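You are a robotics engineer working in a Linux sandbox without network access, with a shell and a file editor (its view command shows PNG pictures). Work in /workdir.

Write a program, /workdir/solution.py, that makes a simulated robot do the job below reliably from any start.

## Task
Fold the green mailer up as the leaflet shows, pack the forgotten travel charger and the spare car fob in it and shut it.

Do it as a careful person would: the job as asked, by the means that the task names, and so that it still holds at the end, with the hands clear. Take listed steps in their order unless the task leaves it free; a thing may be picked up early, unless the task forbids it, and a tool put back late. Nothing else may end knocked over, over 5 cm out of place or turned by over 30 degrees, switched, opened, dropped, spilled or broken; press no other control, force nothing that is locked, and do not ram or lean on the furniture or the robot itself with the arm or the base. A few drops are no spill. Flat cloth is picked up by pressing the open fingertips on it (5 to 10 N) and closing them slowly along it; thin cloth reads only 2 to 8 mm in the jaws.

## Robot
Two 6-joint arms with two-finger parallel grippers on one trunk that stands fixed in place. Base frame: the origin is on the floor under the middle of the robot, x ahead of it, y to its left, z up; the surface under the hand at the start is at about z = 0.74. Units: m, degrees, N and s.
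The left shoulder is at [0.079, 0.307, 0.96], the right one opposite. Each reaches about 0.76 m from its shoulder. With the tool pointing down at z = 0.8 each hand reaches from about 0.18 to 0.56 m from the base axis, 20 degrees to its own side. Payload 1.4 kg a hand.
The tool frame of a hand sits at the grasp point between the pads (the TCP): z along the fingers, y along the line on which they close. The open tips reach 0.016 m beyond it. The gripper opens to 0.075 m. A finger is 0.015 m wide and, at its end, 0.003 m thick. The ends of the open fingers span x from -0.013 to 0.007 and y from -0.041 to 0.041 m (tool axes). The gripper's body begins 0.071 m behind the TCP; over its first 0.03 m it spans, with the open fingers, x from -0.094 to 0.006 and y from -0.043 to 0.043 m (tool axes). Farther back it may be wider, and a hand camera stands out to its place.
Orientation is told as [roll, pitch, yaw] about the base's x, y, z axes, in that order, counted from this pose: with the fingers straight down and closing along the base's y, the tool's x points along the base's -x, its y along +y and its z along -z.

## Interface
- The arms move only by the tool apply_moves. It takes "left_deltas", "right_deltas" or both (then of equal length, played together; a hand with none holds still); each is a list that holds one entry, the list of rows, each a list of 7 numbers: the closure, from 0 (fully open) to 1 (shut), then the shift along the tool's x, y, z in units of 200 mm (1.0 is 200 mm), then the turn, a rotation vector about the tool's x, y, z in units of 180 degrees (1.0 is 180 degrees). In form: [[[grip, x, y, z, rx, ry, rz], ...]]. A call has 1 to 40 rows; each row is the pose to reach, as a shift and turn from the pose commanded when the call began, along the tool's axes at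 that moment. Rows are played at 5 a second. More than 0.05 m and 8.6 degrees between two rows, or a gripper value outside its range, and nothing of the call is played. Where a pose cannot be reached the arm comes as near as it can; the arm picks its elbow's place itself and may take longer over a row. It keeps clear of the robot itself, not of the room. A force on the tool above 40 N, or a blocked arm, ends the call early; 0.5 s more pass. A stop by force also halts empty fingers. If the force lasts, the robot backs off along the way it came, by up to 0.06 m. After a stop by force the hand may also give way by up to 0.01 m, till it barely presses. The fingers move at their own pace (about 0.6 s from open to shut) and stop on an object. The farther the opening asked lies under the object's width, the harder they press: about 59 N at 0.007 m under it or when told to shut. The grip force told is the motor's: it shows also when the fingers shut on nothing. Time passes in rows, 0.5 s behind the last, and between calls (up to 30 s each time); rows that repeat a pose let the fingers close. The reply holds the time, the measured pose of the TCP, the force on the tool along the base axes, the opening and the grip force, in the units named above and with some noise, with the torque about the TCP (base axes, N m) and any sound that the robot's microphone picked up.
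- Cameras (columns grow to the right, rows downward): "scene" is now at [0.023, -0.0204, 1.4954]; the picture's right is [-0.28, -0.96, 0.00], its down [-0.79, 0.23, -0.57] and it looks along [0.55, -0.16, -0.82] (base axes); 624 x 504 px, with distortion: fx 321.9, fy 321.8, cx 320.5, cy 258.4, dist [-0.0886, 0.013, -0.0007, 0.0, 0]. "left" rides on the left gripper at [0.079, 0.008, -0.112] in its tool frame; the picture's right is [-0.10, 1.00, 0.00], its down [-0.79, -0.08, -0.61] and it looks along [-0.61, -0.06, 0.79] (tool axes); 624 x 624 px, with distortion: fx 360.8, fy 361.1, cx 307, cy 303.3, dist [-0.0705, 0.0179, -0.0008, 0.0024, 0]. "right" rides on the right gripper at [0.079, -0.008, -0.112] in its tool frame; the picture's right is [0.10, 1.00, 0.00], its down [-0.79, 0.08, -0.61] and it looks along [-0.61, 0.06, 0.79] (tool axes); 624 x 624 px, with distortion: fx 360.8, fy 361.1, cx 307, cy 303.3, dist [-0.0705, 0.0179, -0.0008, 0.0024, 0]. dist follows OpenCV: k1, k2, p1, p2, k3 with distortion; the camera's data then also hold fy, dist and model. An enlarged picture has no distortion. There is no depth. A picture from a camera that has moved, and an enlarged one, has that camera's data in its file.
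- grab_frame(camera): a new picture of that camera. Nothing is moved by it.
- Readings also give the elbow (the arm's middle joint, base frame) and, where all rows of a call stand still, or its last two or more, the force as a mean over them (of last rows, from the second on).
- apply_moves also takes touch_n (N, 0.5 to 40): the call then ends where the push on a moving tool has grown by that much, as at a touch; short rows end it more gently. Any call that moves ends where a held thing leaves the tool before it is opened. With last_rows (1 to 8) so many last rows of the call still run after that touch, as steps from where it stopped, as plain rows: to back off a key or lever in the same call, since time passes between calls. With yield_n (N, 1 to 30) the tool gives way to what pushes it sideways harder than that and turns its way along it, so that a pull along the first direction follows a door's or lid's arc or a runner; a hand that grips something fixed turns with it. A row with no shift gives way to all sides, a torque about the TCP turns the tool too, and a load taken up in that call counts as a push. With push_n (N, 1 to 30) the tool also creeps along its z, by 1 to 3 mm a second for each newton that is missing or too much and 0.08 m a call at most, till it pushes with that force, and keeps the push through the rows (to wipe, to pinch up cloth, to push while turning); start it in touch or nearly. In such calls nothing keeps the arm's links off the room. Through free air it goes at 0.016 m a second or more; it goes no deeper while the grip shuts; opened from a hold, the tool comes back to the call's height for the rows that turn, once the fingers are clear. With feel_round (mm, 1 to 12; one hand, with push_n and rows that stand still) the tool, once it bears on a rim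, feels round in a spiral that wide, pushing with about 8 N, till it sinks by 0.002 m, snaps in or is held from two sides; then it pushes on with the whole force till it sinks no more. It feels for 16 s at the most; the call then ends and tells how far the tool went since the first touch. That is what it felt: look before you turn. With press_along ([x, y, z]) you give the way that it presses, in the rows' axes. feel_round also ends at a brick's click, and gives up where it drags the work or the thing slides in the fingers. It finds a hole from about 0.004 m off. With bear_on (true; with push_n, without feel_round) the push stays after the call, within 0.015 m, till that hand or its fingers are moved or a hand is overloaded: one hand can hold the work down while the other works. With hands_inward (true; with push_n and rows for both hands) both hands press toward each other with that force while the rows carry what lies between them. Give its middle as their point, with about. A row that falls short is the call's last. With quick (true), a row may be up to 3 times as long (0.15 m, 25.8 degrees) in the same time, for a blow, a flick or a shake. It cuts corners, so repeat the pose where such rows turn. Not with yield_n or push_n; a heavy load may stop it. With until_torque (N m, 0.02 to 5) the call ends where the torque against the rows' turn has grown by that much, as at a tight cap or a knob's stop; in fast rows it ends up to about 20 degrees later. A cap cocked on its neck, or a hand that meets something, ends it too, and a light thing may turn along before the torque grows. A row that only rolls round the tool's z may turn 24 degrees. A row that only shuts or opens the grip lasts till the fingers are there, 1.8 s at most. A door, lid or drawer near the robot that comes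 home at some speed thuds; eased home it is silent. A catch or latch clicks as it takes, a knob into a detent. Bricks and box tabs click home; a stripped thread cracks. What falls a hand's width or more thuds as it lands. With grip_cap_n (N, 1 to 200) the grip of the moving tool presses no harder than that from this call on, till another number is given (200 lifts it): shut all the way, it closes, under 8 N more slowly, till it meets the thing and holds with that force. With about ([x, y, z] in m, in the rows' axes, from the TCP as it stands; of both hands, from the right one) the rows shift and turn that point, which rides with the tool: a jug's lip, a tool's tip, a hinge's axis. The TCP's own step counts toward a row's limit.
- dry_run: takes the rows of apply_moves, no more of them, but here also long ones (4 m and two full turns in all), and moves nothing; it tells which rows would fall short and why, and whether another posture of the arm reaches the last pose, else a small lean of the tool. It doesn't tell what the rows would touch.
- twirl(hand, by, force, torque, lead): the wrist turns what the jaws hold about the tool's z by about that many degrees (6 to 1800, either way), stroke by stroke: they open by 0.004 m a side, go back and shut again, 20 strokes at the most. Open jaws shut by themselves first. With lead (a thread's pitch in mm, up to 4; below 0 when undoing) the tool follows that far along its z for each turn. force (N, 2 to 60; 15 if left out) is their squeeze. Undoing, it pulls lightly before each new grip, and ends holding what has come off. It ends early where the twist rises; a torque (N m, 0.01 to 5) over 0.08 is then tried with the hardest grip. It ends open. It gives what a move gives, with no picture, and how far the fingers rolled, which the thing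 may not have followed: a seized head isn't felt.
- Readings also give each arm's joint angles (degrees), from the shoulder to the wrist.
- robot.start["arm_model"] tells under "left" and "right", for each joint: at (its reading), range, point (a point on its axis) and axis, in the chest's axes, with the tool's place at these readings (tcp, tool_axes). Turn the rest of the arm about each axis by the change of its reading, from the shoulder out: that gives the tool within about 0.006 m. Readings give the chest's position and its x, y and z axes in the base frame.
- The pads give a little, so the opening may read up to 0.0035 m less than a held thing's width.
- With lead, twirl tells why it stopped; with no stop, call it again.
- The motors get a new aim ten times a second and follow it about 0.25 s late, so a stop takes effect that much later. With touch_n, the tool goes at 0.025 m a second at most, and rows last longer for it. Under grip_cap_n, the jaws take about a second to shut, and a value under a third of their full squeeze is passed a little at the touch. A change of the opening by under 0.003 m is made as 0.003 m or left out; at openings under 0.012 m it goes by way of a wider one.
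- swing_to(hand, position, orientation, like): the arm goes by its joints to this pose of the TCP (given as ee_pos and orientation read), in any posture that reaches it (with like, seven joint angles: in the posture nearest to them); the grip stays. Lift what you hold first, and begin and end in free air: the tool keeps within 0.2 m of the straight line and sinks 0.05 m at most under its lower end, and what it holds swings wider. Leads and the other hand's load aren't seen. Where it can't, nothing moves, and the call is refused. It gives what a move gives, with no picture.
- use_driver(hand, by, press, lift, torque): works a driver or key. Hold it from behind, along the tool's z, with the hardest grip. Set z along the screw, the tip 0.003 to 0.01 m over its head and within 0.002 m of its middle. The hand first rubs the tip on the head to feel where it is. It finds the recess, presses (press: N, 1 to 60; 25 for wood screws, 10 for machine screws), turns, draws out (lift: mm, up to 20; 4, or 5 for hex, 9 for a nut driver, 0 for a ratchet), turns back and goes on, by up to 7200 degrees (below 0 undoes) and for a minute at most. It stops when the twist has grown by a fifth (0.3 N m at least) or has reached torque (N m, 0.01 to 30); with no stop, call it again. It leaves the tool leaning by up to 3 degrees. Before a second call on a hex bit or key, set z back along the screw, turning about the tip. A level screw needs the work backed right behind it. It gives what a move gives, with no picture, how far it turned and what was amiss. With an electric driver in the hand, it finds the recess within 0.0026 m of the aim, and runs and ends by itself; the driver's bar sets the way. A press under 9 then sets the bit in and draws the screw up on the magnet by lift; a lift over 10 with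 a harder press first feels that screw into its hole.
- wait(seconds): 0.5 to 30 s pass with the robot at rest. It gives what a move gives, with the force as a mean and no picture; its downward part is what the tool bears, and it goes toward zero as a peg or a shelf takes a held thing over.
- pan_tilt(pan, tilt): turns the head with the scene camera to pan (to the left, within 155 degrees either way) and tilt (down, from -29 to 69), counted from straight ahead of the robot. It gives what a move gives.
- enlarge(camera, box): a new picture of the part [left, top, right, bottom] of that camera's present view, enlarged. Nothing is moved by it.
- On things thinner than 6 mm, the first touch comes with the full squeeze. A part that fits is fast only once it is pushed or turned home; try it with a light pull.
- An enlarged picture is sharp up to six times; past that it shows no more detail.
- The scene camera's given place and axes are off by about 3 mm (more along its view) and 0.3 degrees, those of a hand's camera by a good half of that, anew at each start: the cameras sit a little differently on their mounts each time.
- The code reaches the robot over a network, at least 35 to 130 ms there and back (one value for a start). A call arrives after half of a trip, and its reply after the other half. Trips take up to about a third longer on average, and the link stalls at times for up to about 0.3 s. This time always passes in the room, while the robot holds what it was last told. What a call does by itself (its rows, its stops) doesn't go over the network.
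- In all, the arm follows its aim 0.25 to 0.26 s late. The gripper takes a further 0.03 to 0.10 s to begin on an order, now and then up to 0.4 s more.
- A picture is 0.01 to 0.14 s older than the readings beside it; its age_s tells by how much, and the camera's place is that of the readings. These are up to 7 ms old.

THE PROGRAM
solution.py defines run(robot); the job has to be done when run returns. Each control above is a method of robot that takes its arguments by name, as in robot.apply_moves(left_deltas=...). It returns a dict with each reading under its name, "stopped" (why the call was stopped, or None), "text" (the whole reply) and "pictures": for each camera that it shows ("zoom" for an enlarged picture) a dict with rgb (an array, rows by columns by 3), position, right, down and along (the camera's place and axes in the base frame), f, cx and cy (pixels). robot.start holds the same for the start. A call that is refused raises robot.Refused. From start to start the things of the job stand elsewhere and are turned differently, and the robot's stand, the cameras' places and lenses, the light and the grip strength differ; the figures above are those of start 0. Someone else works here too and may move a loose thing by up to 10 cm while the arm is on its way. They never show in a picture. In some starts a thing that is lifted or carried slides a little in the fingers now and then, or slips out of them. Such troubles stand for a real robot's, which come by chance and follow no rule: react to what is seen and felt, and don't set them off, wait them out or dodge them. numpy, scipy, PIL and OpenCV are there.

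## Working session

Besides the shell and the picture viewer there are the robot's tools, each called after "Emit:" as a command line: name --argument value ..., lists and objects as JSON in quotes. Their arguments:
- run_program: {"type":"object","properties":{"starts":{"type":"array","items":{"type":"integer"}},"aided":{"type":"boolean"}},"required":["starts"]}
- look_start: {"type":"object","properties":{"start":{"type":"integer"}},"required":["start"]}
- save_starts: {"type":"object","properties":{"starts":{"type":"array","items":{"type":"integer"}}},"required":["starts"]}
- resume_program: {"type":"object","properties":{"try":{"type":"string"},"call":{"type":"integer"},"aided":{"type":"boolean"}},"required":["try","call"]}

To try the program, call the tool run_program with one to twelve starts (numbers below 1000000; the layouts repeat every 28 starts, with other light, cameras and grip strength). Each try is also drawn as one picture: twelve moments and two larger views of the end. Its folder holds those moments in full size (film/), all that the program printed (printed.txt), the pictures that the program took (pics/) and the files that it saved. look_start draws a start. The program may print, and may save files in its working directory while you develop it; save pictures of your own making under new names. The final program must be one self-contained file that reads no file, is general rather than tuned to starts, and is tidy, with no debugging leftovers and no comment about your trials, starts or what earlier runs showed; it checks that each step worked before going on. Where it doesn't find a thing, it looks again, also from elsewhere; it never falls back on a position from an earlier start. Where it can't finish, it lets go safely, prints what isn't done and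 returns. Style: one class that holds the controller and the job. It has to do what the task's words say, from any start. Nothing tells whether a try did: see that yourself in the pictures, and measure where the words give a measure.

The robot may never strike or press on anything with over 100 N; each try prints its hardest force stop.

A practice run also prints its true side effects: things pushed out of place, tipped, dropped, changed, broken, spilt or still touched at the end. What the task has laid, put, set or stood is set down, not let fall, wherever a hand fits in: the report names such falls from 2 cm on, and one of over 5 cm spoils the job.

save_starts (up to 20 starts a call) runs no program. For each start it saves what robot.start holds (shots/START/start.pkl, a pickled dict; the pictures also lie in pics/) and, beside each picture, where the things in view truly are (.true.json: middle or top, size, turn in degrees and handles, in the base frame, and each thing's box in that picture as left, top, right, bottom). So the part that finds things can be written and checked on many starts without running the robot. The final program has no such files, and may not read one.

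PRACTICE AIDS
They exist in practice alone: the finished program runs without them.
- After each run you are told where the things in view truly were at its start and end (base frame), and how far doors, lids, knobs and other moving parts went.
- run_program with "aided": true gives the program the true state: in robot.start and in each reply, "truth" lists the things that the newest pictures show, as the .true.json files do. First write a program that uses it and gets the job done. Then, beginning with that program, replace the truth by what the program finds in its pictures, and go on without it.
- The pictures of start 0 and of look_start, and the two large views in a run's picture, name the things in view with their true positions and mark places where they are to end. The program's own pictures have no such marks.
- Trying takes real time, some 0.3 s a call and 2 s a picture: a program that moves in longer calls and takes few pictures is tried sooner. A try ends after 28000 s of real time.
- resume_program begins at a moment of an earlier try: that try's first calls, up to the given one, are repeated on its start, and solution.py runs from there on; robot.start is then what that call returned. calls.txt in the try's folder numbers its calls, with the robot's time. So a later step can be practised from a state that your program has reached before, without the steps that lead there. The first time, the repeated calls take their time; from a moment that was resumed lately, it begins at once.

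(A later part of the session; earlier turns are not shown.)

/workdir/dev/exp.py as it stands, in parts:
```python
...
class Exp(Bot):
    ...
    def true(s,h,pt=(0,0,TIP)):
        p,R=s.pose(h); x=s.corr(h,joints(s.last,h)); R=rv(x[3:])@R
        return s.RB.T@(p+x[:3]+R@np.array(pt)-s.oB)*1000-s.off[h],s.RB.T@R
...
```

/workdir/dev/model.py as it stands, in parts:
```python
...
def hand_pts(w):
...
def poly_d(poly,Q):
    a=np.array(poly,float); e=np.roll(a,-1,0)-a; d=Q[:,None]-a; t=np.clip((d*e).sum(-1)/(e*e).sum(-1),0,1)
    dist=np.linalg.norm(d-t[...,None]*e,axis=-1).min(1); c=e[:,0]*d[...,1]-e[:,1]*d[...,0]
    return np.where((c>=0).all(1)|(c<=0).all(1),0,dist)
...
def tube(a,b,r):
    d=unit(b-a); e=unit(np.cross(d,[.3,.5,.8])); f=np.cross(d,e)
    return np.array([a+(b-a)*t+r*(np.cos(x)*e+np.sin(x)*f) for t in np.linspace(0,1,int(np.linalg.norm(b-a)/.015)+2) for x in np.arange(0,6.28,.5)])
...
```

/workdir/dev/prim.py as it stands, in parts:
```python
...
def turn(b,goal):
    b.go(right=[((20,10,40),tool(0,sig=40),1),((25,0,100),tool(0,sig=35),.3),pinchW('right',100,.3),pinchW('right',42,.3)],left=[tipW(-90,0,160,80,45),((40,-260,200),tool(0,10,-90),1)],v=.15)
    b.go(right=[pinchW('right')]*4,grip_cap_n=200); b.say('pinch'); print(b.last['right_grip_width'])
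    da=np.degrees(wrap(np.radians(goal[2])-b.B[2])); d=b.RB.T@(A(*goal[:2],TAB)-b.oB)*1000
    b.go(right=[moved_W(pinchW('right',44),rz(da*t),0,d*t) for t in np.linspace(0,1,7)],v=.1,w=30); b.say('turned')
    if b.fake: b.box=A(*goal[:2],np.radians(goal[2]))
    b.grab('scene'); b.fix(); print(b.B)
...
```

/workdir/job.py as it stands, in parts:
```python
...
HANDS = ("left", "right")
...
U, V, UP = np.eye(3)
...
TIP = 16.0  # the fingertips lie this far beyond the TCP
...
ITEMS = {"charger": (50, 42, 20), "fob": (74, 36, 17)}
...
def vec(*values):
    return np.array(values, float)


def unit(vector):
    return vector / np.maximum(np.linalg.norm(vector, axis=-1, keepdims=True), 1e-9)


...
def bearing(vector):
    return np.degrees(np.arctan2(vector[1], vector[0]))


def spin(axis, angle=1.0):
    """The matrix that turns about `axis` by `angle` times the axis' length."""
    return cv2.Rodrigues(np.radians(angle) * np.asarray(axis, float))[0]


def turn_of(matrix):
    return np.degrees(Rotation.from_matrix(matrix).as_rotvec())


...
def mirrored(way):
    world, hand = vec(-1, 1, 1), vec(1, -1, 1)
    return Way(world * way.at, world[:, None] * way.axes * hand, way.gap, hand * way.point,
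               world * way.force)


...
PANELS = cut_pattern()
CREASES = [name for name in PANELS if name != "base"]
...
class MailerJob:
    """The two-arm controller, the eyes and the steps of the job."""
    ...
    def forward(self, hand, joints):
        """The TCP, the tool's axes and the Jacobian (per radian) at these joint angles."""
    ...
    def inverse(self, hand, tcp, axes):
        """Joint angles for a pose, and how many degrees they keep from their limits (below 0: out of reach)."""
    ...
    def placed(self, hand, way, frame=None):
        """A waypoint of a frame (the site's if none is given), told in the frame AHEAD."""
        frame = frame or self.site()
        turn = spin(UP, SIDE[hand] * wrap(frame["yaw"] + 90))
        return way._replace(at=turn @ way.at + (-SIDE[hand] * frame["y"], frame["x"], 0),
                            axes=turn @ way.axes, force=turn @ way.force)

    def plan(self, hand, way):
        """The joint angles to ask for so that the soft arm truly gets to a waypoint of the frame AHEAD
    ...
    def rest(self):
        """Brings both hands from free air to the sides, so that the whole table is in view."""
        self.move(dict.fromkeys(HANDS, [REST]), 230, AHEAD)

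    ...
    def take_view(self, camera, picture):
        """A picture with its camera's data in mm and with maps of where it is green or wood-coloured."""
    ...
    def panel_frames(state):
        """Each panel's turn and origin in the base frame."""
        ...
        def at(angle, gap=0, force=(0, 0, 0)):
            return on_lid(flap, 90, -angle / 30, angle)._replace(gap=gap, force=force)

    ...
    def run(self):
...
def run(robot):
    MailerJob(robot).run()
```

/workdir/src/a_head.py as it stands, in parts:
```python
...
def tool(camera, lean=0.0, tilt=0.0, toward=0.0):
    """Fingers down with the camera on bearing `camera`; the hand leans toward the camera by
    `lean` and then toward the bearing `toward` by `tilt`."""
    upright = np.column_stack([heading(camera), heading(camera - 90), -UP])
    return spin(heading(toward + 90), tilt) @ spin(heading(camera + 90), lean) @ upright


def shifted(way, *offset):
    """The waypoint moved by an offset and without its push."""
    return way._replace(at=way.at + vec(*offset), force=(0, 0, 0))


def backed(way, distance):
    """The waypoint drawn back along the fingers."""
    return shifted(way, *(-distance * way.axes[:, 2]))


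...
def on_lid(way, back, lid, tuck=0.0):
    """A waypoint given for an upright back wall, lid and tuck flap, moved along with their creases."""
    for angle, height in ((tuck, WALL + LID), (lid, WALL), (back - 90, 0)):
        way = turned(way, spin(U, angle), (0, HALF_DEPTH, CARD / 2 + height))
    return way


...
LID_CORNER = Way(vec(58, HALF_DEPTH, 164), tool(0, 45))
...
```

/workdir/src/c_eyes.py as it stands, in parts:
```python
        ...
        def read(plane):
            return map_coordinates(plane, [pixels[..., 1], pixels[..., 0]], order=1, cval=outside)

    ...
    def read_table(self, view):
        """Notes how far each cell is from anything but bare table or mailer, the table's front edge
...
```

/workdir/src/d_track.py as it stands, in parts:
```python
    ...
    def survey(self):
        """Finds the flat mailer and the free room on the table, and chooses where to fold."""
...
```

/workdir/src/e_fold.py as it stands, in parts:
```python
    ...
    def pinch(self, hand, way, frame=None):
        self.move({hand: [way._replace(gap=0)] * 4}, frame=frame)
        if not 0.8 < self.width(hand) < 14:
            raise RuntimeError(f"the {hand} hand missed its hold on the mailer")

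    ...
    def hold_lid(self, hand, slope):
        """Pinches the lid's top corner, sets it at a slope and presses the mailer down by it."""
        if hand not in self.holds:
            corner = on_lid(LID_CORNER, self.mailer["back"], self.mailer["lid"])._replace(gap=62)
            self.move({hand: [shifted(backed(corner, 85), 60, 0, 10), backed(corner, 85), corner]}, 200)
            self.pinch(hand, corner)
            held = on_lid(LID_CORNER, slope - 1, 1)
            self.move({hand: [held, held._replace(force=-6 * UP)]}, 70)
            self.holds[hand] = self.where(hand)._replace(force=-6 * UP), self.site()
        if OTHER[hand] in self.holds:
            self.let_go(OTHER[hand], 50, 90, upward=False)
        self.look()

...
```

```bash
        self.move({hand: [shifted(ready, *offset) for offset in approach] + [ready]}, 210)
        self.move({hand: [push(angle, effort + angle / 70) for angle in (0, 30, 60, 90, 115, top)]}, 90)
        self.wait(5)
        self.move({hand: [push(115), push(90), push(65), shifted(push(65), 70, 0, 35)]}, 160)
        self.stand_by(hand, camera=-90 if facing > 0 else 0)

    def fold_ear(self, hand, wall, extra):
        self.hold_lid(OTHER[hand], 87)
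        facing = 1 if wall == "back" else -1
        hinge = vec(93, facing * (HALF_DEPTH + 22 / np.tan(np.radians(self.mailer[wall]))), 22)
        self.overbend_flap(hand, hinge, facing, 30, 146 + 4 * facing + extra, 0)

    @staticmethod
    def behind_side(angles, tilt, lean, gap, force):
        """The inner finger pushing near the end of the side's inner wall, the other one outside."""
        at, inward = along_chain(U, HALF_WIDTH, (WALL, RIM), angles, WALL + RIM + 51)
        axes = tool(-90, lean, tilt)
        thickness = 3 if inward @ axes[:, 1] > 0 else 0
        return Way(at, axes, gap, (5 if lean else 0, gap / 2 + thickness, TIP), force * inward)

    def roll_side(self, hand):
        """Stands a side up, rolls its inner wall over the ears and presses its tabs home."""
        holder, clicks = OTHER[hand], self.clicks
        if holder in self.latched:
            self.hold_double_wall(holder)
        else:
            self.hold_lid(holder, 87)
        held, frame = self.holds[holder]
        under = Way(vec(218, 0, 6), tool(-90, 0, 55))
        self.move({holder: [turned(shifted(held, 0, 0, 0), spin(V, 4), HALF_WIDTH * U)]}, 80, frame)
        self.move({hand: [shifted(under, 37, 0, 34)]}, 200)
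        self.move({hand: [shifted(under, 34, 0, 1), under]}, 80)
        self.move({holder: [held]}, 80, frame)
        for speed, stage in (
                (100, [((15, 6, 6), 60, 0, 0, 0.3), ((35, 10, 10), 60, 10, 0, 0.5), ((55, 18, 15), 50, 24, 0, 0.7)]),
                (80, [((75, 28, 24), 35, 35, 35, 0.8), ((88, 38, 34), 20, 35, 75, 1)]),
                (60, [((90, 46, 44), 12, 35, 75, 1.1), ((90, 57, 55), 8, 35, 75, 1.3)]),
                (60, [((90, 68, 66), 4, 35, 55, 1.5), ((90, 80, 78), 0, 35, 32, 1.5)])):
            path = [self.behind_side(*entry) for entry in stage]
            self.move({hand: path}, speed, glide=True)
            if np.linalg.norm(self.where(hand, path[-1].point).at - path[-1].at) > 18:
                raise RuntimeError("the side wall jams")
        self.move({hand: [self.behind_side((90, 90, 90), 0, 35, 9, 0)._replace(gap=0)] * 2})
        if self.width(hand) > 14:
            raise RuntimeError("the side wall does not close")
        here = self.where(hand)
        for force in (17, 24):
            if self.clicks < clicks + 2:
                self.move({hand: [here._replace(force=-6 * UP),
                                  shifted(here, 0, 0, -5)._replace(force=-force * UP)]}, 60, squeeze=10)
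        if self.clicks < clicks + 2:
            raise RuntimeError("the tabs did not click home")
        self.latch(hand)
        self.let_go(hand, 34, 75)
        self.let_go(holder, *((34, 75) if holder in self.latched else (50, 90, False)))

    def latch(self, hand):
        """Notes that a side is done, which fixes its creases."""
        angles = {f"{hand} {name}": angle for name, angle in
                  {"front ear": 90, "back ear": 90, "outer": 90, "rim": 82, "inner": 98}.items()}
        self.latched.add(hand)
        self.fixed.update(angles)
        self.mailer.update(angles, front=88, back=88)

    # ------------------------------------------------------------------ the lid

    def bend_wing(self, hand, extra):
        self.hold_lid(OTHER[hand], 90)
        self.overbend_flap(hand, vec(84.8, HALF_DEPTH, 134), 1, 35, 153 + extra, 1.3)

    def kink_tuck(self, hand):
        """Pinches the tuck flap and rolls it forward, as far as the wings allow."""
        flap = Way(vec(55, HALF_DEPTH, 202), tool(0, 65))

        def at(angle, gap=0, force=(0, 0, 0)):
            return on_lid(flap, 90, -angle / 30, angle)._replace(gap=gap, force=force)

        for holder in list(self.holds):
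            self.let_go(holder, 50, 90, upward=False)
        self.look()
        start = on_lid(flap, self.mailer["back"], self.mailer["lid"], self.mailer["tuck"])._replace(gap=50)
        self.move({hand: [backed(start, 100), start]}, 180)
        self.pinch(hand, start)
        self.move({hand: [at(angle, 0, V - 6 * UP) for angle in (15, 40, 60, 84)]}, 100)
        self.wait(5)
        self.move({hand: [at(62), at(45), at(45, 30), at(45, 30), backed(at(45, 30), 70)]}, 120)
        self.stand_by(hand)

    @staticmethod
    def on_tuck(lid, tuck, distance, force=0.0, clear=0.0):
        """A fingertip that pushes on the tuck flap's face at a distance from its crease."""
        at, inward = along_chain(V, HALF_DEPTH, (WALL, LID), (90, lid, tuck), WALL + LID + distance)
        axes = tool(0, 40, np.interp(lid + tuck, (70, 160), (0, 30)), -90)
        return Way(at - (4.5 + clear) * inward, axes, force=force * inward)

    @staticmethod
    def on_tuck_edge(lid, tuck, force=0.0, clear=0.0):
        """The fingers' slanted ridge that pushes the tuck flap's free edge toward the lid's hinge."""
        at = along_chain(V, HALF_DEPTH, (WALL, LID), (90, lid, tuck), WALL + LID + TUCK)[0]
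        axes = tool(-90, np.interp(tuck, (47, 65, 90, 120), (14, 16, 23, 32)))
        radius = at - (0, HALF_DEPTH, WALL + CARD / 2)
        push = 100 * np.cross(U, radius) / (radius @ radius) - force * unit(radius)
        return Way(at - clear * axes @ unit(vec(-1, 0, 1)), axes, 0, (-16.3, 0, TIP - 11.3), push * (force > 0))

    @staticmethod
    def backstop(force=0.0, clear=0.0, height=0.0):
        """A fingertip behind the back wall that keeps the box from sliding."""
        return Way(vec(-15, 63.5 + clear, 48 + height), tool(0, 45, 12, 90), force=-force * V)

    def set_backstop(self, hand):
        self.move({hand: [shifted(self.backstop(), 205, 46, 72), self.backstop(0, 31, 20), self.backstop(0, 11),
                          self.backstop()]}, 200)

    def clear_backstop(self, hand):
        self.move({hand: [self.backstop(0, 20), self.backstop(0, 31, 40), shifted(self.backstop(), 205, 46, 90)]}, 200)
        self.stand_by()

    def train_lid(self, hand):
        """Swings the lid down once, so that it stays half shut with the wings inside."""
        start, tuck = self.mailer["lid"], self.mailer["tuck"]
        ready = self.on_tuck(start, tuck, 24, clear=15)
        self.move({hand: [shifted(ready, 110, 0, 40), shifted(ready, 0, 0, 25), ready]}, 200)
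        self.move({hand: [self.on_tuck(lid, tuck + lid / 14, 24, lid / 40) for lid in np.linspace(start, 83, 7)]}, 80)
        self.wait(4)
        clear = self.on_tuck(44, tuck, 24, clear=35)
        self.move({hand: [self.on_tuck(62, tuck + 2, 24), self.on_tuck(44, tuck, 24), clear,
                          shifted(clear, 140, 0, 10)]}, 150)
        self.stand_by(hand)

    def curl_tuck(self, hand):
        """Bends the tuck flap further by its edge, so that a push on its face no longer slips."""
        stop, lid, tuck = OTHER[hand], self.mailer["lid"], self.mailer["tuck"]
        ready = self.on_tuck_edge(lid, tuck, clear=14)
        self.move({hand: [shifted(ready, 150, 0, 40), shifted(ready, 0, 0, 30), ready]}, 200)
        self.set_backstop(stop)
        self.move({hand: [self.on_tuck_edge(lid, tuck + 2, 0.5), self.on_tuck_edge(46, max(tuck + 5, 65), 1.8),
                          self.on_tuck_edge(44, 90, 2.5), self.on_tuck_edge(42, 122, 3.2)],
                   stop: [self.backstop(force) for force in (0, 0.5, 1, 1.8)]}, 60)
        self.wait(5)
        clear = self.on_tuck_edge(46, 66, clear=20)
        self.move({hand: [self.on_tuck_edge(44, 90, 1), self.on_tuck_edge(46, 66), clear, shifted(clear, 0, 0, 25),
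                          shifted(clear, 150, 0, 40)], stop: [self.backstop()]}, 100)
        self.clear_backstop(stop)

    def tuck_in(self, hand):
        """Pushes the tuck flap in over the front wall and the lid down till the flap stays inside."""
        stop, lid, tuck = OTHER[hand], self.mailer["lid"], self.mailer["tuck"] + 3
        ready = self.on_tuck(lid, tuck, 40, clear=35)
        self.move({hand: [shifted(ready, 150, 0, 20), ready, self.on_tuck(lid, tuck, 40, clear=8)]}, 200)
        self.set_backstop(stop)
        pushes = ((lid, tuck, 0, 0), (49, 80, 1.2, 0), (51, 92, 2.2, 0.5), (53, 112, 3.5, 2), (60, 113, 3.5, 2),
                  (67, 111, 3.5, 2))
        self.move({hand: [self.on_tuck(lid, tuck, 40, force) for lid, tuck, force, _ in pushes],
                   stop: [self.backstop(push[3]) for push in pushes]}, 55)
        clear = self.on_tuck(67, 100, 40, clear=15)
        self.move({hand: [self.on_tuck(67, 100, 40, 1), clear, shifted(clear, 0, 0, 65), shifted(clear, 150, 0, 80)],
                   stop: [self.backstop()]}, 100)
        self.clear_backstop(stop)

    def press_lid(self, hand):
        def on_top(lid, force=0.0, clear=0.0):
            at, inward = along_chain(V, HALF_DEPTH, (WALL,), (90, lid), WALL + 88)
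            return Way(at - (3.5 + clear) * inward, tool(0, 38), force=force * inward)

        lid = self.mailer["lid"]
        self.move({hand: [shifted(on_top(lid, clear=40), 110, 0, 10), on_top(lid, clear=25)]}, 200)
        self.move({hand: [on_top(lid), on_top(max(lid, 78), 3), on_top(90, 5), on_top(91, 8)]}, 60)
        self.wait(7)
        self.move({hand: [on_top(90), on_top(90, clear=70)]}, 150)
        self.stand_by(hand)

E
cat > src/f_job.py <<'E'
    # ------------------------------------------------------------------ the job

    def steps(self):
        """The job's steps, each as: what it is, the action (given the number of tries so far), the creases
        that it moves with the ranges to search for them, and the test of its result."""
        def at_least(name, angle):
            return lambda: self.mailer[name] > angle

        def near_goal():
            return all(np.less(self.off_goal(), (10, 3.5)))

        first, second = self.lid_hand, OTHER[self.lid_hand]
        yield Step("learn where the hands truly are", lambda _: self.calibrate(FIRST_SIGHTS))
        for name in ITEMS:
            yield Step(f"clear the {name} out of the way", lambda _, name=name: self.make_handy(name))
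        yield Step("turn the flat mailer sideways", lambda _: self.drag(), {}, near_goal, 10)
        yield Step("learn where the hands are over it", lambda _: self.calibrate(SECOND_SIGHTS))
        yield Step("kink the front wall", lambda tries: self.pry(second, 116, 23 + 2 * tries),
                   {"front": (0, 30)}, at_least("front", 6.5), 5)
        yield Step("kink the tuck flap", lambda tries: self.pry(first, 296, 25 + 2 * tries),
                   {"tuck": (0, 30)}, at_least("tuck", 6.5), 5)
        yield Step("raise the back wall", lambda _: self.raise_back_wall(), {"back": (0, 100)}, at_least("back", 66))
        yield Step("raise the front wall", lambda _: self.raise_front_wall(),
                   {"front": (0, 100)}, at_least("front", 74))
        self.goal.update(y=0, yaw=-90)
        yield Step("turn the mailer to the front", lambda _: self.turn_round(), {"back": (55, 95)},
                   lambda: all(np.less(self.off_goal(), (25, 8))))
        for hand, wall in ((second, "front"), (second, "back"), (first, "front"), (first, "back")):
            ear = f"{hand} {wall} ear"
            yield Step(f"fold in the {ear}", lambda tries, hand=hand, wall=wall: self.fold_ear(hand, wall, 6 * tries),
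                       {ear: (0, 130)}, at_least(ear, 82))
        for hand in (first, second):
            yield Step(f"roll in the {hand} side", lambda _, hand=hand: self.roll_side(hand),
                       {f"{hand} {part}": (0, 100) for part in ("outer", "rim", "inner")},
                       lambda hand=hand: hand in self.latched)
        for name in ITEMS:
            yield Step(f"pack the {name}", lambda _, name=name: self.pack(name), tries=5)
        for hand in HANDS:
            yield Step(f"bend the {hand} wing", lambda tries, hand=hand: self.bend_wing(hand, 5 * tries),
                       {f"{hand} wing": (0, 130)}, at_least(f"{hand} wing", 87))
        yield Step("bend the tuck flap", lambda _: self.kink_tuck("left"), {"tuck": (0, 70)}, at_least("tuck", 34))
        self.fixed.update(f"{hand} wing" for hand in HANDS)
        lid = {"lid": (0, 94), "tuck": (30, 110)}
        yield Step("lower the lid", lambda _: self.train_lid("left"), lid, at_least("lid", 38))
        yield Step("curl the tuck flap", lambda _: self.curl_tuck("left"), lid, at_least("tuck", 56))
        yield Step("tuck the flap in", lambda _: self.tuck_in("left"), lid, at_least("lid", 61), 5)
        yield Step("press the lid shut", lambda _: self.press_lid("left"), lid, at_least("lid", 86))

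    def attempt(self, step):
        """Does a step till it is seen to have worked, or as often as it may be tried."""
        for tries in range(step.tries):
            try:
                step.action(tries)
                acted = True
            except RuntimeError as trouble:
                print(f"{step.what}: {trouble}")
                self.withdraw()
                acted = False
            self.look({name: span for name, span in step.ranges.items() if name not in self.fixed})
            if step.test() if step.test else acted:
                return
        raise RuntimeError("it did not work in several tries")

    def run(self):
        doing = "find the mailer"
        try:
            self.survey()
            for step in self.steps():
                doing = step.what
                self.attempt(step)
            self.rest()
            print("The mailer is folded, packed and shut.")
        except RuntimeError as trouble:
            print(f"Not done: {doing} and all after it ({trouble}).")
            self.withdraw()


def run(robot):
    MailerJob(robot).run()
E
python3 - <<'E'
s=open('/workdir/src/a_head.py').read()
s=s.replace('''FULL_GRIP = 200
''','''FULL_GRIP, ITEM_GRIP = 200, 25
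HEAD_TILT = 60
''')
s=s.replace('''

def vec(''','''Step = namedtuple("Step", "what action ranges test tries", defaults=({}, None, 3))

# Poses (u, v, z and the arguments of `tool`) from which the hands' cameras look at the flat mailer.
FIRST_SIGHTS = ((140, 380, 84, -60), (140, 400, 84, 0), (160, 380, 84, -90, 0, 35), (120, 420, 104, -50, 25),
                (140, 320, 84, -100))
SECOND_SIGHTS = ((200, 390, 70, -90, 0, 55), (170, 400, 120, 0, 30), (110, 380, 110, -90, 25))


def vec(''',1)
open('/workdir/src/a_head.py','w').write(s)
s=open('/workdir/src/b_arms.py').read()
s=s.replace('''        self.holds = {}  # hand -> (what it pinches, the waypoint of the pinch)
''','''        self.holds = {}  # hand -> the waypoint at which it pinches the mailer, and that waypoint's frame
        self.loads = {}  # hand -> the waypoint at which it took the item that it carries
''')
s=s.replace('''        self.mailer = self.goal = None
        self.support = {}
        self.items = {}
        self.latched = set()
''','''        self.mailer = self.goal = self.lid_hand = None
        self.latched = set()  # the sides whose tabs are home
        self.fixed = set()  # the creases that are out of sight and no longer move
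''')
s=s.replace("np.linalg.norm(turn) / 8 for","np.linalg.norm(turn) / min(8, speed / 10) for")
s=s.replace('''        self.holds = {}
        for hand in HANDS:
            tcp, axes = self.read_pose(hand)
''','''        self.holds = {}
        for hand in HANDS:
            if hand in self.loads:
                self.put_back(hand)
            tcp, axes = self.read_pose(hand)
''')
s=s.replace('''    def withdraw(self):''','''    def put_back(self, hand):
        """Sets an item that is still in the hand down where it was taken."""
        source, here = self.loads[hand], self.where(hand, frame=AHEAD)
        if self.width(hand) > 25:
            rise = 100 - here.at[2] if here.at[2] > 40 or here.at[0] < 120 else 0
            try:
                self.move({hand: [shifted(here, 0, 0, rise), shifted(source, 0, 0, 16 + rise)]}, 150, AHEAD, ITEM_GRIP)
                self.set_down(hand, source, AHEAD)
            except RuntimeError as trouble:
                print(f"while putting an item back, {trouble}")
        self.loads.pop(hand, None)

    def withdraw(self):''')
s=s.replace('''            self.fit_errors(hand)
''','''            self.fit_errors(hand)
''')
s=s.rstrip('\n')+'\n        self.stand_by(camera=-90)\n\n'
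open('/workdir/src/b_arms.py','w').write(s)
s=open('/workdir/src/c_eyes.py').read()
s=s.replace('''    def enlarge(self, points):
        """An enlarged scene picture that holds these points."""
        pixels = self.project(self.overview, points)
''','''    def enlarge(self, points, view=None):
        """An enlarged part of the scene camera's view that holds these points."""
        view = view or self.overview
        pixels = self.project(view, points)
''').replace('size = vec(*self.overview["green"].shape[::-1])','size = vec(*view["green"].shape[::-1])')
s=s.replace('''        return (*pose, match(pose))''','''        return dict(zip(("x", "y", "yaw"), pose)), match(pose)''')
s=s.replace('''near a place: x, y, yaw and how well it matches (0 to 1)."""''','''near a place: its frame and how well it matches (0 to 1)."""''')
s=s.replace('''        tint = np.abs(np.log((colour[..., 2] + 1e-3) / (colour[..., 0] + 1e-3)))
        bare = (tint < 0.13) & (colour[..., 0] > 0.62)
        other = (~bare & (self.table_map(view, view["green"], 0) < 0.5)).astype(np.uint8)
        other = cv2.morphologyEx(other, cv2.MORPH_OPEN, np.ones((3, 3)))
''','''        tint = np.log((colour[..., 2] + 1e-3) / (colour[..., 0] + 1e-3))
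        bare = (-0.25 < tint) & (tint < 0.13) & (colour[..., 0] > 0.62)
        mailer = cv2.dilate(self.table_map(view, self.silhouette(view, self.mailer), 0), np.ones((7, 7))) > 0
        pictures = (self.table_map(view, view["green"], 0) > 0.5) & ~mailer
        other = cv2.morphologyEx((~bare & ~mailer).astype(np.uint8), cv2.MORPH_OPEN, np.ones((3, 3)))
        other |= cv2.dilate(cv2.erode(pictures.astype(np.uint8), np.ones((3, 3))), np.ones((19, 19))) & ~mailer
''')
s=s.replace('''            if 0.4 < size < 2.2 and ground[ring].mean() > 0.65:''','''            if 0.4 < size < 2.2 and ground[ring].mean() > 0.65 and self.room[ring].max() > 0:''')
s=s.replace('''        if with_edges:
''','''        axes, origin = self.panel_frames(state)["lid"]
        label = LABEL @ axes.T + origin
        if (label[0] - view["place"]) @ axes[:, 2] > 0:
            mask = np.zeros(view["green"].shape, np.uint8)
            cv2.fillConvexPoly(mask, np.round(8 * self.project(view, label)).astype(np.int32), 1, shift=3)
            score += float(np.sum(2 * (view["rgb"][mask > 0, 2] > 0.9 * view["wood"][2]) - 2 * view["green"][mask > 0]))
        if with_edges:
''')
s=s.rstrip('\n')+'\n\n'
open('/workdir/src/c_eyes.py','w').write(s)
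E
cat > build.sh <<'E'
#!/bin/sh
cd /workdir; (cat src/a_head.py; cat src/b_arms.py src/c_eyes.py src/d_track.py src/e_fold.py src/f_job.py) > job.py; python3 -c "import job"
E
chmod +x build.sh; ./build.sh; wc job.py; tail -5 src/a_head.py; head -3 src/b_arms.py; cat tmp/t1.py | head -20; cat dev/kin.py; cat dev/mont.py
```

```text
 1405  9070 77474 job.py
REST = Way(vec(490, 290, 200), tool(-90))
LID_CORNER = Way(vec(58, HALF_DEPTH, 164), tool(0, 45))
DOUBLE_WALL = Way(vec(93, 8, 22), tool(-90, 35))


class MailerJob:
    """The two-arm controller, the eyes and the steps of the job."""

import sys,pickle,json,time,glob
src=open('/workdir/src/a_head.py').read()+'class J:\n'+open('/workdir/src/c_eyes.py').read()
exec(src)
np.set_printoptions(precision=1,suppress=True,linewidth=200)
def mk():
    j=J(); j.wood={}; j.marks=j.edge_marks(); j.cells=np.stack(np.meshgrid(np.arange(100,900,4.),np.arange(-720,720,4.),[TABLE],indexing='ij'),-1)[:,:,0]; return j
if __name__=='__main__':
  o=np.vstack([p[3] for p in PANELS.values()]); print(len(mk().marks[0]))
  for k in range(28):
    st=pickle.load(open(f'/workdir/shots/{k}/start.pkl','rb')); T={t['name']:t for t in json.load(open(f'/workdir/shots/{k}/pics/000_scene.true.json'))['things']}['green mailer']
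    j=mk(); t=time.time(); v=j.take_view('scene',st['pictures']['scene']); s=j.find_blank(v); t1=time.time()-t
    if s is None: print(k,'none'); continue
    tr=vec(T['centre'][0]*1000,T['centre'][1]*1000,T['yaw']); g=lambda s: wrap(vec(s['x'],s['y'],s['yaw'])-tr)
    s2,C,sup=j.refine(v,s,dict(x=20,y=20,yaw=5)); print(k,g(s),g(s2),sum(sup.values()),'%.2f %.2f'%(t1,time.time()-t-t1))
import numpy as np
from lib import *
IDX=[0,1,3,4,5,6]
def rodr(a,t):
    K=np.array([[0,-a[2],a[1]],[a[2],0,-a[0]],[-a[1],a[0],0]]); return np.eye(3)+np.sin(t)*K+(1-np.cos(t))*K@K
class Kin:
    def __init__(s,start,h):
        m=start['arm_model'][h]; C=np.array(start['chest axes']).T; c=np.array(start['chest position'])
        s.q0=np.radians(np.array(m['at'])[IDX]); s.lim=np.radians(np.array(m['range'])[IDX]); s.lim[2,1]=np.radians(168)
        s.pt=np.array(m['point'])[IDX]@C.T+c; s.ax=np.array(m['axis'])[IDX]@C.T; s.ax/=np.linalg.norm(s.ax,axis=1)[:,None]
        s.p=C@m['tcp']+c; s.R=Rot.from_matrix(C@np.array(m['tool_axes']).T).as_matrix()
    def fk(s,q,full=False):
        R=np.eye(3); t=np.zeros(3); P=[];W=[]
        for i in range(6):
            P.append(R@s.pt[i]+t); W.append(R@s.ax[i])
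            Ri=rodr(s.ax[i],q[i]-s.q0[i]); t=t+R@(s.pt[i]-Ri@s.pt[i]); R=R@Ri
        p=R@s.p+t; R=R@s.R
        if not full: return p,R
        P=np.array(P);W=np.array(W)
        return p,R,np.vstack([np.cross(W,p-P).T,W.T]),P,W
    def ik(s,p,R,q=None,it=40):
        q=np.array(s.q0 if q is None else q,float)
        for _ in range(it):
            pp,RR,J,_,_=s.fk(q,True); e=np.r_[p-pp,0.2*logR(R@RR.T)]
            if np.linalg.norm(e)<1e-5: break
            J=J*np.array([1,1,1,.2,.2,.2])[:,None]
            d=np.linalg.solve(J.T@J+1e-5*np.eye(6),J.T@e); q=q+d*min(1,0.4/np.abs(d).max())
        return q,np.linalg.norm(e)
    def margin(s,q): return np.degrees(np.minimum(q-s.lim[:,0],s.lim[:,1]-q))
def joints(r,h): return np.radians(np.array(r[h+'_joint angles'])[IDX])
import sys,glob,cv2,numpy as np
# mont.py run pattern cols size [first last]
run=sorted(glob.glob(f'/workdir/runs/{sys.argv[1]}*'))[-1]; fs=sorted(sum([glob.glob(f'{run}/pics/*{p}.png') for p in sys.argv[2].split(',')],[])); cols=int(sys.argv[3]); W=int(sys.argv[4])
if len(sys.argv)>5: fs=[f for f in fs if int(sys.argv[5])<=int(f.split('/')[-1].split('_')[0])<=int(sys.argv[6])]
ims=[]
for f in fs:
    i=cv2.imread(f); i=(255*(i/255.)**.8).astype('u1'); h=int(W*504/624); k=min(W/i.shape[1],h/i.shape[0]); i=cv2.resize(i,None,fx=k,fy=k,interpolation=cv2.INTER_AREA)
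    o=np.zeros((h+1,W+1,3),'u1'); o[:i.shape[0],:i.shape[1]]=i; cv2.putText(o,f.split('/')[-1].split('_')[0],(3,18),0,.6,(0,0,255),2); ims.append(o)
while len(ims)%cols: ims.append(0*ims[0])
cv2.imwrite('/workdir/tmp/a.png',np.vstack([np.hstack(ims[i:i+cols]) for i in range(0,len(ims),cols)])); print(len(fs))
```

```bash
cd /workdir; cat > dev/fake.py <<'E'
"""offline run of job.py: kinematics only. usage: fake.py START[,START] [audit]"""
import sys,pickle,json,os,time
sys.path.insert(0,'/workdir'); sys.path.insert(0,'/workdir/dev')
from job import *
import job
from model import hand_pts,poly_d,tube
from scipy.spatial import cKDTree
np.set_printoptions(precision=0,suppress=True,linewidth=200)
class Robot:
    class Refused(Exception): pass
    def __init__(s,k): s.start=pickle.load(open(f'/workdir/shots/{k}/start.pkl','rb'))
END={'kink the front':{'front':11},'kink the tuck':{'tuck':12},'raise the back':{'back':78},'raise the front':{'front':84},'turn the mailer to':{'back':71},'bend the tuck':{'tuck':44},'lower':{'lid':48},'curl':{'tuck':63},'tuck the':{'lid':68,'tuck':104},'press':{'lid':90,'tuck':90}}
class Fake(MailerJob):
    def __init__(s,k,audit=False):
        MailerJob.__init__(s,Robot(k)); s.k=k; s.audit=audit; s.t=0; s.reading=dict(s.reading); s.w=2
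        T={t['name'].split()[-1]:t for t in json.load(open(f'/workdir/shots/{k}/pics/000_scene.true.json'))['things']}
        if 'fob' not in T: T['fob']=dict(centre=[.5,-.55],yaw=30)
        f=lambda t:dict(x=1000*t['centre'][0],y=1000*t['centre'][1],yaw=t['yaw'])
        s.it={n:f(T[n]) for n in ITEMS}; s.m0=dict(dict.fromkeys(CREASES,0.),**f(T['mailer'])); s.packed=set(); s.q=dict(s.posture); s.low=(99,''); s.what=''; s.end={}; s.slow=False; s.log=[]
        s.scene=s.take_view('scene',s.reading['pictures']['scene']); s.cur=None; s.hits={}; s.n=0
    def call(s,name,**kw):
        s.t+=kw.get('seconds',.2); return dict(text='',stopped=None)
    def grab(s): return s.scene
    def find_blank(s,v): return dict(s.m0)
    def look(s,r=None):
        if r is not None: s.mailer.update(s.end)
    def relocate(s): pass
    def sight_blank(s,h): s.sightings[h].append(0)
    def fit_errors(s,h): return [0]*len(s.sightings[h])
    def find_item(s,n): s.rest(); s.cur=n; return s.it[n]
    def hand_view(s,h): pass
    def item_candidates(s,v,n): return []
    def fit_item(s,v,n,m): return s.it[n],.9
    def take(s,h,n,*a):
        s.w=ITEMS[n][1]; s.log.append(f'take {n} {h[0]} {a[1:]}'); return MailerJob.take(s,h,n,*a)
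    def set_down(s,h,way,frame):
        if frame is None: s.packed.add(s.cur); s.it[s.cur]=dict(x=0,y=0,yaw=0)
        else:
            w=mirrored(way) if h=='left' else way; s.it[s.cur]=dict(x=w.at[1],y=-w.at[0],yaw=bearing(w.axes[:,0])-90); s.log.append(f'parked {vec(w.at[1],-w.at[0])}')
        MailerJob.set_down(s,h,way,frame); s.w=2
    def is_packed(s,n): return n in s.packed
    def width(s,h): return 70 if s.what.startswith('kink') else s.w
    def read_pose(s,h): return s.command[h][:2] if hasattr(s,'command') else MailerJob.read_pose(s,h)
    def where(s,h,point=(0,0,TIP),frame=None):
        keep=s.command[h]; s.command[h]=(*s.ideal[h][:2],keep[2]); r=MailerJob.where(s,h,point,frame); s.command[h]=keep; return r
    def withdraw(s):
        if s.what: raise SystemError(s.what)
    def attempt(s,step):
        s.what=step.what; s.slow=False; s.n=0
        s.end=next((dict(v) for k,v in END.items() if step.what.startswith(k)),{})
        if step.what.endswith(('ear','wing')): s.end={step.what.split('the ')[1]:93}
        MailerJob.attempt(s,step)
        if s.audit: print(f'{s.t:.0f} {step.what}')
    def move(s,paths,speed=180,frame=None,squeeze=200,glide=False):
        if squeeze==10: s.clicks+=2
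        s.n+=1; s.ideal=getattr(s,'ideal',dict(s.command)); goals={}
        for h,p in paths.items():
            goals[h]=[]
            for w in p+p[-1:]*(max(map(len,paths.values()))-len(p)):
                q,m=s.plan(h,s.placed(h,w,frame))
                if m<3: print('  MARGIN',s.k,s.what,s.n,h,round(m),s.placed(h,w,frame).at,q)
                if m<s.low[0]: s.low=(round(m),s.what,s.n)
                q,_=s.plan(h,s.placed(h,w._replace(force=(0,0,0)),frame)); goals[h].append((*s.forward(h,q)[:2],w.gap))
        s.goals=goals; s.speed=speed; MailerJob.move(s,paths,speed,frame,squeeze,glide)
    def play(s,goals,speed,squeeze=200,glide=False):
        rows={h:[] for h in goals}
        for leg in zip(*s.goals.values()):
            st=[s.ideal[h] for h in goals]; tr=[turn_of(a[1].T@g[1]) for a,g in zip(st,leg)]
            n=int(np.ceil(max(1,*(np.linalg.norm(t)/min(8,speed/10) for t in tr),*(5*np.linalg.norm(g[0]-a[0])/speed for a,g in zip(st,leg))))); s.t+=n*.2
            n*=2 if s.audit else 1
            for h,a,g,t in zip(goals,st,leg,tr):
                rows[h]+=[(a[0]+f*(g[0]-a[0]),a[1]@spin(t,f),g[2]) for f in np.arange(1,n+1)/n]; s.ideal[h]=g
        s.t+=.6
        for h in goals: s.command[h]=goals[h][-1]
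        if speed<=120: s.slow=True
        hits={}; N=len(rows[h])
        def note(k,d,i):
            if k not in hits or d<hits[k][0]: hits[k]=(d,i)
        for i in range(N):
            C={}
            for h in HANDS:
                if h in rows:
                    keep=s.posture[h]; s.posture[h]=s.q[h]; q,m=s.inverse(h,*rows[h][i][:2]); s.posture[h]=keep
                    if m<1: note(f'{h[0]}:IK',m,i)
                    if m>-99: s.q[h]=q
                C[h]=s.cloud(h,s.q[h],rows[h][i][2] if h in rows else s.ideal[h][2])
                if h not in rows: continue
                X,L=C[h]; k=(X[:,2]<900)&(X[:,2]>780)
                if k.any() and X[k,0].min()<165: note(h[0]+':plate',X[k,0].min()-150,i)
                j=np.where(np.isin(L,('tip','fin')),1e4,X[:,2]).argmin()
                if X[j,2]<748: note(f'{h[0]}:table/{L[j]}',X[j,2]-740,i)
                k=(X[:,2]<1050)&(np.abs(X[:,1])<200)
                if k.any() and X[k,0].max()>650: note(h[0]+':leaflet',665-X[k,0].max(),i)
                for n,f in s.it.items():
                    if n==s.cur and s.what.endswith((n,'way')): continue
                    d=np.linalg.norm((np.abs((X-(f['x'],f['y'],750))@spin(UP,f['yaw']))-vec(*ITEMS[n])/2).clip(0),axis=1).min()
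                    if d<12: note(f'{h[0]}:{n}',d,i)
                if s.audit and s.mailer and speed>120:
                    for nm,(R,t) in s.panel_frames({**s.mailer,**(s.end if s.slow else {})}).items():
                        Y=(X-t)@R; k=np.abs(Y[:,2])<14
                        if not k.any(): continue
                        d=np.hypot(poly_d(PANELS[nm][3][:,:2],Y[k,:2]),Y[k,2])-1.5
                        for part in set(L[k][d<8]): note(f'{h[0]}:{nm}/{part}',d[L[k]==part].min(),i)
            if np.linalg.norm(C['left'][0][0]-C['right'][0][0])<450:
                d,j=cKDTree(C['left'][0]).query(C['right'][0],distance_upper_bound=30); m=d.argmin()
                if d[m]<30: note(f"arms {C['left'][1][j[m]]}/{C['right'][1][m]}",d[m],i)
        if hits: print(f'  {s.k} {s.what} [{s.n}/{N}]',', '.join(f'{k} {d:.0f}@{i}' for k,(d,i) in hits.items()))
    HP={}
    def cloud(s,h,q,w):
        arm=s.arms[h]; turn,shift,P,W=np.eye(3),np.zeros(3),[],[]
        for p,a,c in zip(arm['points'],arm['axes'],q-arm['at']):
            P.append(turn@p+shift); W.append(turn@a); st=spin(a,c); shift,turn=shift+turn@(p-st@p),turn@st
        p,R=turn@arm['tcp']+shift,turn@arm['tool']; w=round(w/5)*5
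        if w not in s.HP: X,L=hand_pts(w); k=(L!='wrist')|(X[:,2]>-170); s.HP[w]=(X[k],L[k])
        X,L=s.HP[w]
        if not s.audit: return p+X[::3]@R.T,L[::3]
        j5=p+R@vec(-44,0,-166); o=unit(P[4]-j5); T=lambda a,b,r:1000*tube(a/1000,b/1000,r/1000)
        parts=[('fore',T(P[2],P[3],36)),('j4',T(P[3]-45*W[3],P[3]+45*W[3],34)),('j45',T(P[3],j5,33)),('motor',T(j5,j5+85*o,33))]
        return np.vstack([p+X@R.T]+[x for _,x in parts]),np.concatenate([L]+[[n]*len(x) for n,x in parts])
if __name__=='__main__':
    for k in (range(28) if sys.argv[1]=='all' else map(int,sys.argv[1].split(','))):
        j=Fake(k,len(sys.argv)>2)
        try: j.run()
        except SystemError as e: print('FAILED',k,e)
        print(k,'t%.0f'%j.t,'edge',j.front_edge,j.back_limit,j.low,j.log,flush=True)
E
time python3 dev/fake.py 26 audit
```

```text
17 learn where the hands truly are
18 clear the charger out of the way
34 clear the fob out of the way
41 turn the flat mailer sideways
51 learn where the hands are over it
  26 kink the front wall [5/2] l:front/tip -1@0, l:front/fin 4@0
62 kink the front wall
  26 kink the tuck flap [5/2] r:tuck/tip -1@0, r:tuck/fin 3@0
72 kink the tuck flap
  26 raise the back wall [8/26] r:table/body 7@25
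  26 raise the back wall [11/10] l:base/tip 2@0
106 raise the back wall
  26 raise the front wall [7/26] arms tip/fin 18@25
  26 raise the front wall [8/14] arms tip/fin 21@0
  26 raise the front wall [9/6] r:base/tip 6@0
137 raise the front wall
  26 turn the mailer to the front [3/8] r:front/tip -1@0, r:front/fin -1@1
  26 turn the mailer to the front [5/16] r:front/tip -1@0, r:front/fin -1@0
151 turn the mailer to the front
  MARGIN 26 fold in the left front ear 1 right -99 [178. 515. 222.] [  3.  57.  31. 106.  44. -86.]
  MARGIN 26 fold in the left front ear 1 right -99 [118. 515. 212.] [  9.  59.  29. 101.  43. -76.]
  MARGIN 26 fold in the left front ear 1 right -7 [ 58. 495. 155.] [ 17.  70.  17.  95.  42. -66.]
fold in the left front ear: the right hand cannot reach a place on its path
FAILED 26 fold in the left front ear
26 t151 edge 192.0 692.0 (-99, 'fold in the left front ear', 1) ['take fob r (30, 0)', 'parked [ 556. -336.]']
real	0m12.545s
user	0m12.395s
sys	0m0.077s
```

```bash
cd /workdir; cat > tmp/m1.py <<'E'
import sys; sys.path.insert(0,'/workdir/dev')
from fake import *
j=Fake(26); h='right'
for x in (385,400,420):
  for name,at in (('corner',(58,57.5,164)),('low',(70,57.5,125))):
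    for lean in (45,55,65,75):
        o=[]
        for B in (64,72,80,87):
            w=Way(vec(*at),tool(0,lean)); w2=on_lid(w,B,0); w3=w2._replace(axes=w.axes); fr=dict(x=x,y=0,yaw=-90)
            o.append('/'.join(f"{j.plan(h,j.placed(h,a,fr))[1]:4.0f}" for a in (w2,w3,backed(w3,85))))
        print(x,name,lean,' | '.join(o))
print(j.arms[h]['limits'])
E
python3 tmp/m1.py
python3 - <<'E'
import sys; sys.path.insert(0,'/workdir/dev')
from fake import *
o=[]
for k in range(28):
    j=Fake(k); j.survey(); o.append((k,j.front_edge,j.back_limit))
print([(k,int(a),int(b)) for k,a,b in o])
E
```

```text
385 corner 45  -99/  36/  16 |    2/  38/  19 |   25/  41/  22 |   40/  44/  24
385 corner 55  -99/  36/  22 |   17/  36/  25 |   33/  36/  27 |   35/  36/  29
385 corner 65    8/  26/  23 |   22/  26/  23 |   24/  26/  23 |   26/  26/  23
385 corner 75   12/  16/  13 |   13/  16/  13 |   15/  16/  13 |   16/  17/  13
385 low 45  -99/  45/  27 |   15/  46/  28 |   33/  46/  30 |   45/  46/  31
385 low 55    3/  35/  31 |   25/  35/  32 |   33/  36/  33 |   35/  36/  33
385 low 65   19/  25/  23 |   22/  25/  23 |   23/  25/  23 |   25/  26/  23
385 low 75   11/  15/  13 |   13/  15/  13 |   14/  16/  13 |   15/  16/  13
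400 corner 45  -99/  32/  12 |  -99/  35/  16 |   21/  39/  19 |   37/  42/  22
400 corner 55  -99/  35/  19 |   10/  36/  22 |   32/  36/  25 |   35/  36/  27
400 corner 65  -99/  25/  23 |   22/  26/  23 |   24/  26/  23 |   25/  26/  23
400 corner 75   12/  16/  13 |   13/  16/  13 |   14/  16/  13 |   16/  16/  13
400 low 45  -99/  42/  24 |    9/  44/  25 |   30/  46/  27 |   44/  46/  29
400 low 55  -99/  35/  28 |   21/  35/  29 |   33/  35/  31 |   35/  36/  33
400 low 65   13/  25/  23 |   22/  25/  23 |   23/  25/  23 |   25/  25/  23
400 low 75   11/  15/  13 |   13/  15/  13 |   14/  15/  13 |   15/  16/  13
420 corner 45  -99/  26/   2 |  -99/  30/  10 |   15/  35/  15 |   33/  38/  19
420 corner 55  -99/  35/  13 |  -99/  35/  17 |   27/  36/  21 |   35/  36/  24
420 corner 65  -99/  25/  17 |   18/  25/  21 |   23/  26/  23 |   25/  26/  23
420 corner 75   12/  15/  13 |   13/  16/  13 |   14/  16/  13 |   16/  16/  13
420 low 45  -99/  37/  19 |  -99/  40/  21 |   25/  43/  24 |   40/  45/  26
420 low 55  -99/  35/  23 |   13/  35/  26 |   33/  35/  28 |   35/  35/  30
420 low 65  -99/  25/  23 |   22/  25/  23 |   23/  25/  23 |   25/  25/  23
420 low 75   11/  15/  13 |   13/  15/  13 |   14/  15/  13 |   15/  15/  13
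[[-148.  173.]
 [ -88.  118.]
 [   2.  168.]
 [ -88.   88.]
 [   2.  178.]
 [-118.  118.]]
[(0, 288, 776), (1, 332, 836), (2, 188, 692), (3, 236, 564), (4, 240, 564), (5, 196, 656), (6, 192, 564), (7, 240, 572), (8, 336, 564), (9, 280, 564), (10, 300, 564), (11, 232, 564), (12, 244, 684), (13, 196, 600), (14, 340, 732), (15, 196, 564), (16, 236, 720), (17, 332, 836), (18, 236, 564), (19, 240, 692), (20, 332, 564), (21, 236, 728), (22, 284, 564), (23, 284, 768), (24, 336, 836), (25, 236, 564), (26, 192, 692), (27, 192, 564)]
```

```bash
cd /workdir; python3 - <<'E'
s=open('/workdir/src/e_fold.py').read()
old=s[s.index('            corner = on_lid(LID_CORNER, self.mailer["back"]'):s.index('            self.holds[hand] = self.where(hand)._replace(force=-6')]
new='''            corner = on_lid(LID_CORNER, self.mailer["back"], self.mailer["lid"])._replace(axes=LID_CORNER.axes, gap=66)
            held = on_lid(LID_CORNER, slope - 1, 1)
            self.move({hand: [shifted(backed(corner, 85), 60, -15, 10), backed(corner, 85), corner,
                              held._replace(gap=66)]}, 180)
            self.pinch(hand, held)
            self.move({hand: [held._replace(force=-6 * UP)] * 2}, 70)
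'''
s=s.replace(old,new); open('/workdir/src/e_fold.py','w').write(s)
s=open('/workdir/dev/fake.py').read()
s=s.replace("    def relocate(s): pass\n","    def relocate(s): pass\n    def read_table(s,v):\n        MailerJob.read_table(s,v); s.back_limit=max(665,s.front_edge+470); c=s.cells; s.room=np.minimum.reduce([c[...,0]-s.front_edge,s.back_limit-c[...,0],480-c[...,1],c[...,1]+580]).clip(0)\n")
open('/workdir/dev/fake.py','w').write(s)
E
./build.sh; time python3 dev/fake.py 26 audit | tail -n +17
```

```text
  26 turn the mailer to the front [3/8] r:front/fin -1@1, r:front/tip -1@0
  26 turn the mailer to the front [5/16] r:front/fin -1@0, r:front/tip -1@0
151 turn the mailer to the front
  26 fold in the left front ear [1/24] r:lid/fin -1@22, r:lid/tip -1@22, r:tuck/fin -1@22, r:tuck/tip -1@22
  26 fold in the left front ear [6/12] l:left front ear/fin -1@0, l:left front ear/tip -1@2
171 fold in the left front ear
  26 fold in the left back ear [1/30] l:left back ear/fin 4@29
  26 fold in the left back ear [3/18] l:left back ear/fin -1@1, l:left back ear/tip -1@5
186 fold in the left back ear
  26 fold in the right front ear [1/38] l:lid/fin -1@36, l:lid/tip -1@36, l:tuck/fin -1@36, l:tuck/tip -1@36
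  26 fold in the right front ear [4/16] r:tuck/fin 8@4
  26 fold in the right front ear [8/12] r:right front ear/fin -1@0, r:right front ear/tip -1@2
209 fold in the right front ear
  26 fold in the right back ear [1/30] r:right back ear/fin 4@29
  26 fold in the right back ear [3/18] r:right back ear/fin -1@1, r:right back ear/tip -1@5
225 fold in the right back ear
  26 roll in the right side [9/4] r:right front ear/fin -1@1, r:right front ear/tip 1@0, r:right back ear/fin 3@1, r:right back ear/tip 1@1
  26 roll in the right side [11/16] r:right front ear/fin -1@0, r:right front ear/tip -1@0, r:right back ear/fin -1@0, r:right back ear/tip -1@0, r:right outer/fin -1@0, r:right outer/tip -1@0, r:right rim/fin -1@0, r:right inner/fin 0@0, r:right inner/tip -1@0
  26 roll in the right side [13/16] l:lid/fin -1@0, l:lid/tip -1@0, l:tuck/fin -1@0, l:tuck/tip -0@0, l:left wing/fin 6@0
248 roll in the right side
  26 roll in the left side [2/8] r:right front ear/fin -1@0, r:right front ear/tip 2@0, r:right back ear/fin -1@0, r:right back ear/tip -1@0, r:right outer/fin -0@0, r:right outer/tip -1@0, r:right rim/fin -1@0, r:right inner/fin -1@0, r:right inner/tip -1@0
  26 roll in the left side [3/2] r:right front ear/fin -1@0, r:right front ear/tip 2@0, r:right back ear/fin -1@0, r:right back ear/tip -1@0, r:right outer/fin -0@0, r:right outer/tip -1@0, r:right rim/fin -1@0, r:right inner/fin -1@0, r:right inner/tip -1@0
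  26 roll in the left side [12/4] l:left front ear/fin -1@1, l:left front ear/tip 0@0, l:left back ear/fin 0@1, l:left back ear/tip -1@1
  26 roll in the left side [14/16] l:left front ear/fin -1@0, l:left front ear/tip -1@0, l:left back ear/fin -1@0, l:left back ear/tip -1@0, l:left outer/fin -1@0, l:left outer/tip -1@0, l:left rim/fin -1@0, l:left inner/fin 0@0, l:left inner/tip -1@0
  26 roll in the left side [16/16] r:right front ear/fin -1@0, r:right front ear/tip 2@0, r:right back ear/fin -1@0, r:right back ear/tip -1@0, r:right outer/fin -0@0, r:right outer/tip -1@0, r:right rim/fin -1@0, r:right inner/fin -1@0, r:right inner/tip -1@0
280 roll in the left side
  26 pack the charger [8/16] l:base/tip 4@0, l:left rim/fin 5@0, l:left inner/fin 5@0
300 pack the charger
  26 pack the fob [5/18] r:right wing/body 7@15
  26 pack the fob [8/16] r:base/tip 4@0
320 pack the fob
  26 bend the left wing [2/8] r:lid/fin -1@0, r:lid/tip -1@0, r:tuck/fin -1@0, r:tuck/tip 0@0, r:right wing/fin 6@0
  26 bend the left wing [6/18] l:left wing/fin -1@2, l:left wing/tip -1@5
340 bend the left wing
  26 bend the right wing [2/8] l:lid/fin -1@0, l:lid/tip -1@0, l:tuck/fin -1@0, l:tuck/tip 0@0, l:left wing/fin 6@0
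  26 bend the right wing [4/16] r:lid/fin -1@0, r:lid/tip -1@0, r:tuck/fin -1@0, r:tuck/tip 0@0, r:right wing/fin 6@0
  26 bend the right wing [8/18] r:right wing/fin -1@2, r:right wing/tip -1@5
367 bend the right wing
  26 bend the tuck flap [1/16] l:lid/fin -1@0, l:lid/tip -1@0, l:tuck/fin -1@0, l:tuck/tip 0@0, l:left wing/fin 6@0
  26 bend the tuck flap [4/8] l:tuck/fin -1@0, l:tuck/tip -1@0
386 bend the tuck flap
  26 lower the lid [3/22] l:tuck/fin -1@4, l:tuck/body -1@0, l:tuck/tip -1@5
401 lower the lid
  26 curl the tuck flap [2/40] r:back/fin -1@39, r:back/tip -1@39, r:lid/fin -1@39, r:lid/tip 4@39
  26 curl the tuck flap [5/18] r:back/fin 8@0, r:lid/fin 8@0
427 curl the tuck flap
  26 tuck the flap in [1/18] l:tuck/tip 4@17
  26 tuck the flap in [2/24] r:back/fin -1@23, r:back/tip -1@23, r:lid/fin -1@23, r:lid/tip 4@23
  26 tuck the flap in [5/18] r:back/fin 8@0, r:lid/fin 8@0
442 tuck the flap in
  26 press the lid shut [3/8] l:lid/fin 5@0, l:lid/tip -1@0
456 press the lid shut
The mailer is folded, packed and shut.
26 t459 edge 192.0 665 (4, 'curl the tuck flap', 5) ['take fob r (30, 0)', 'parked [ 556. -336.]', 'take charger l ()', 'take fob r ()']
real	0m36.866s
user	0m35.883s
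sys	0m0.078s
```

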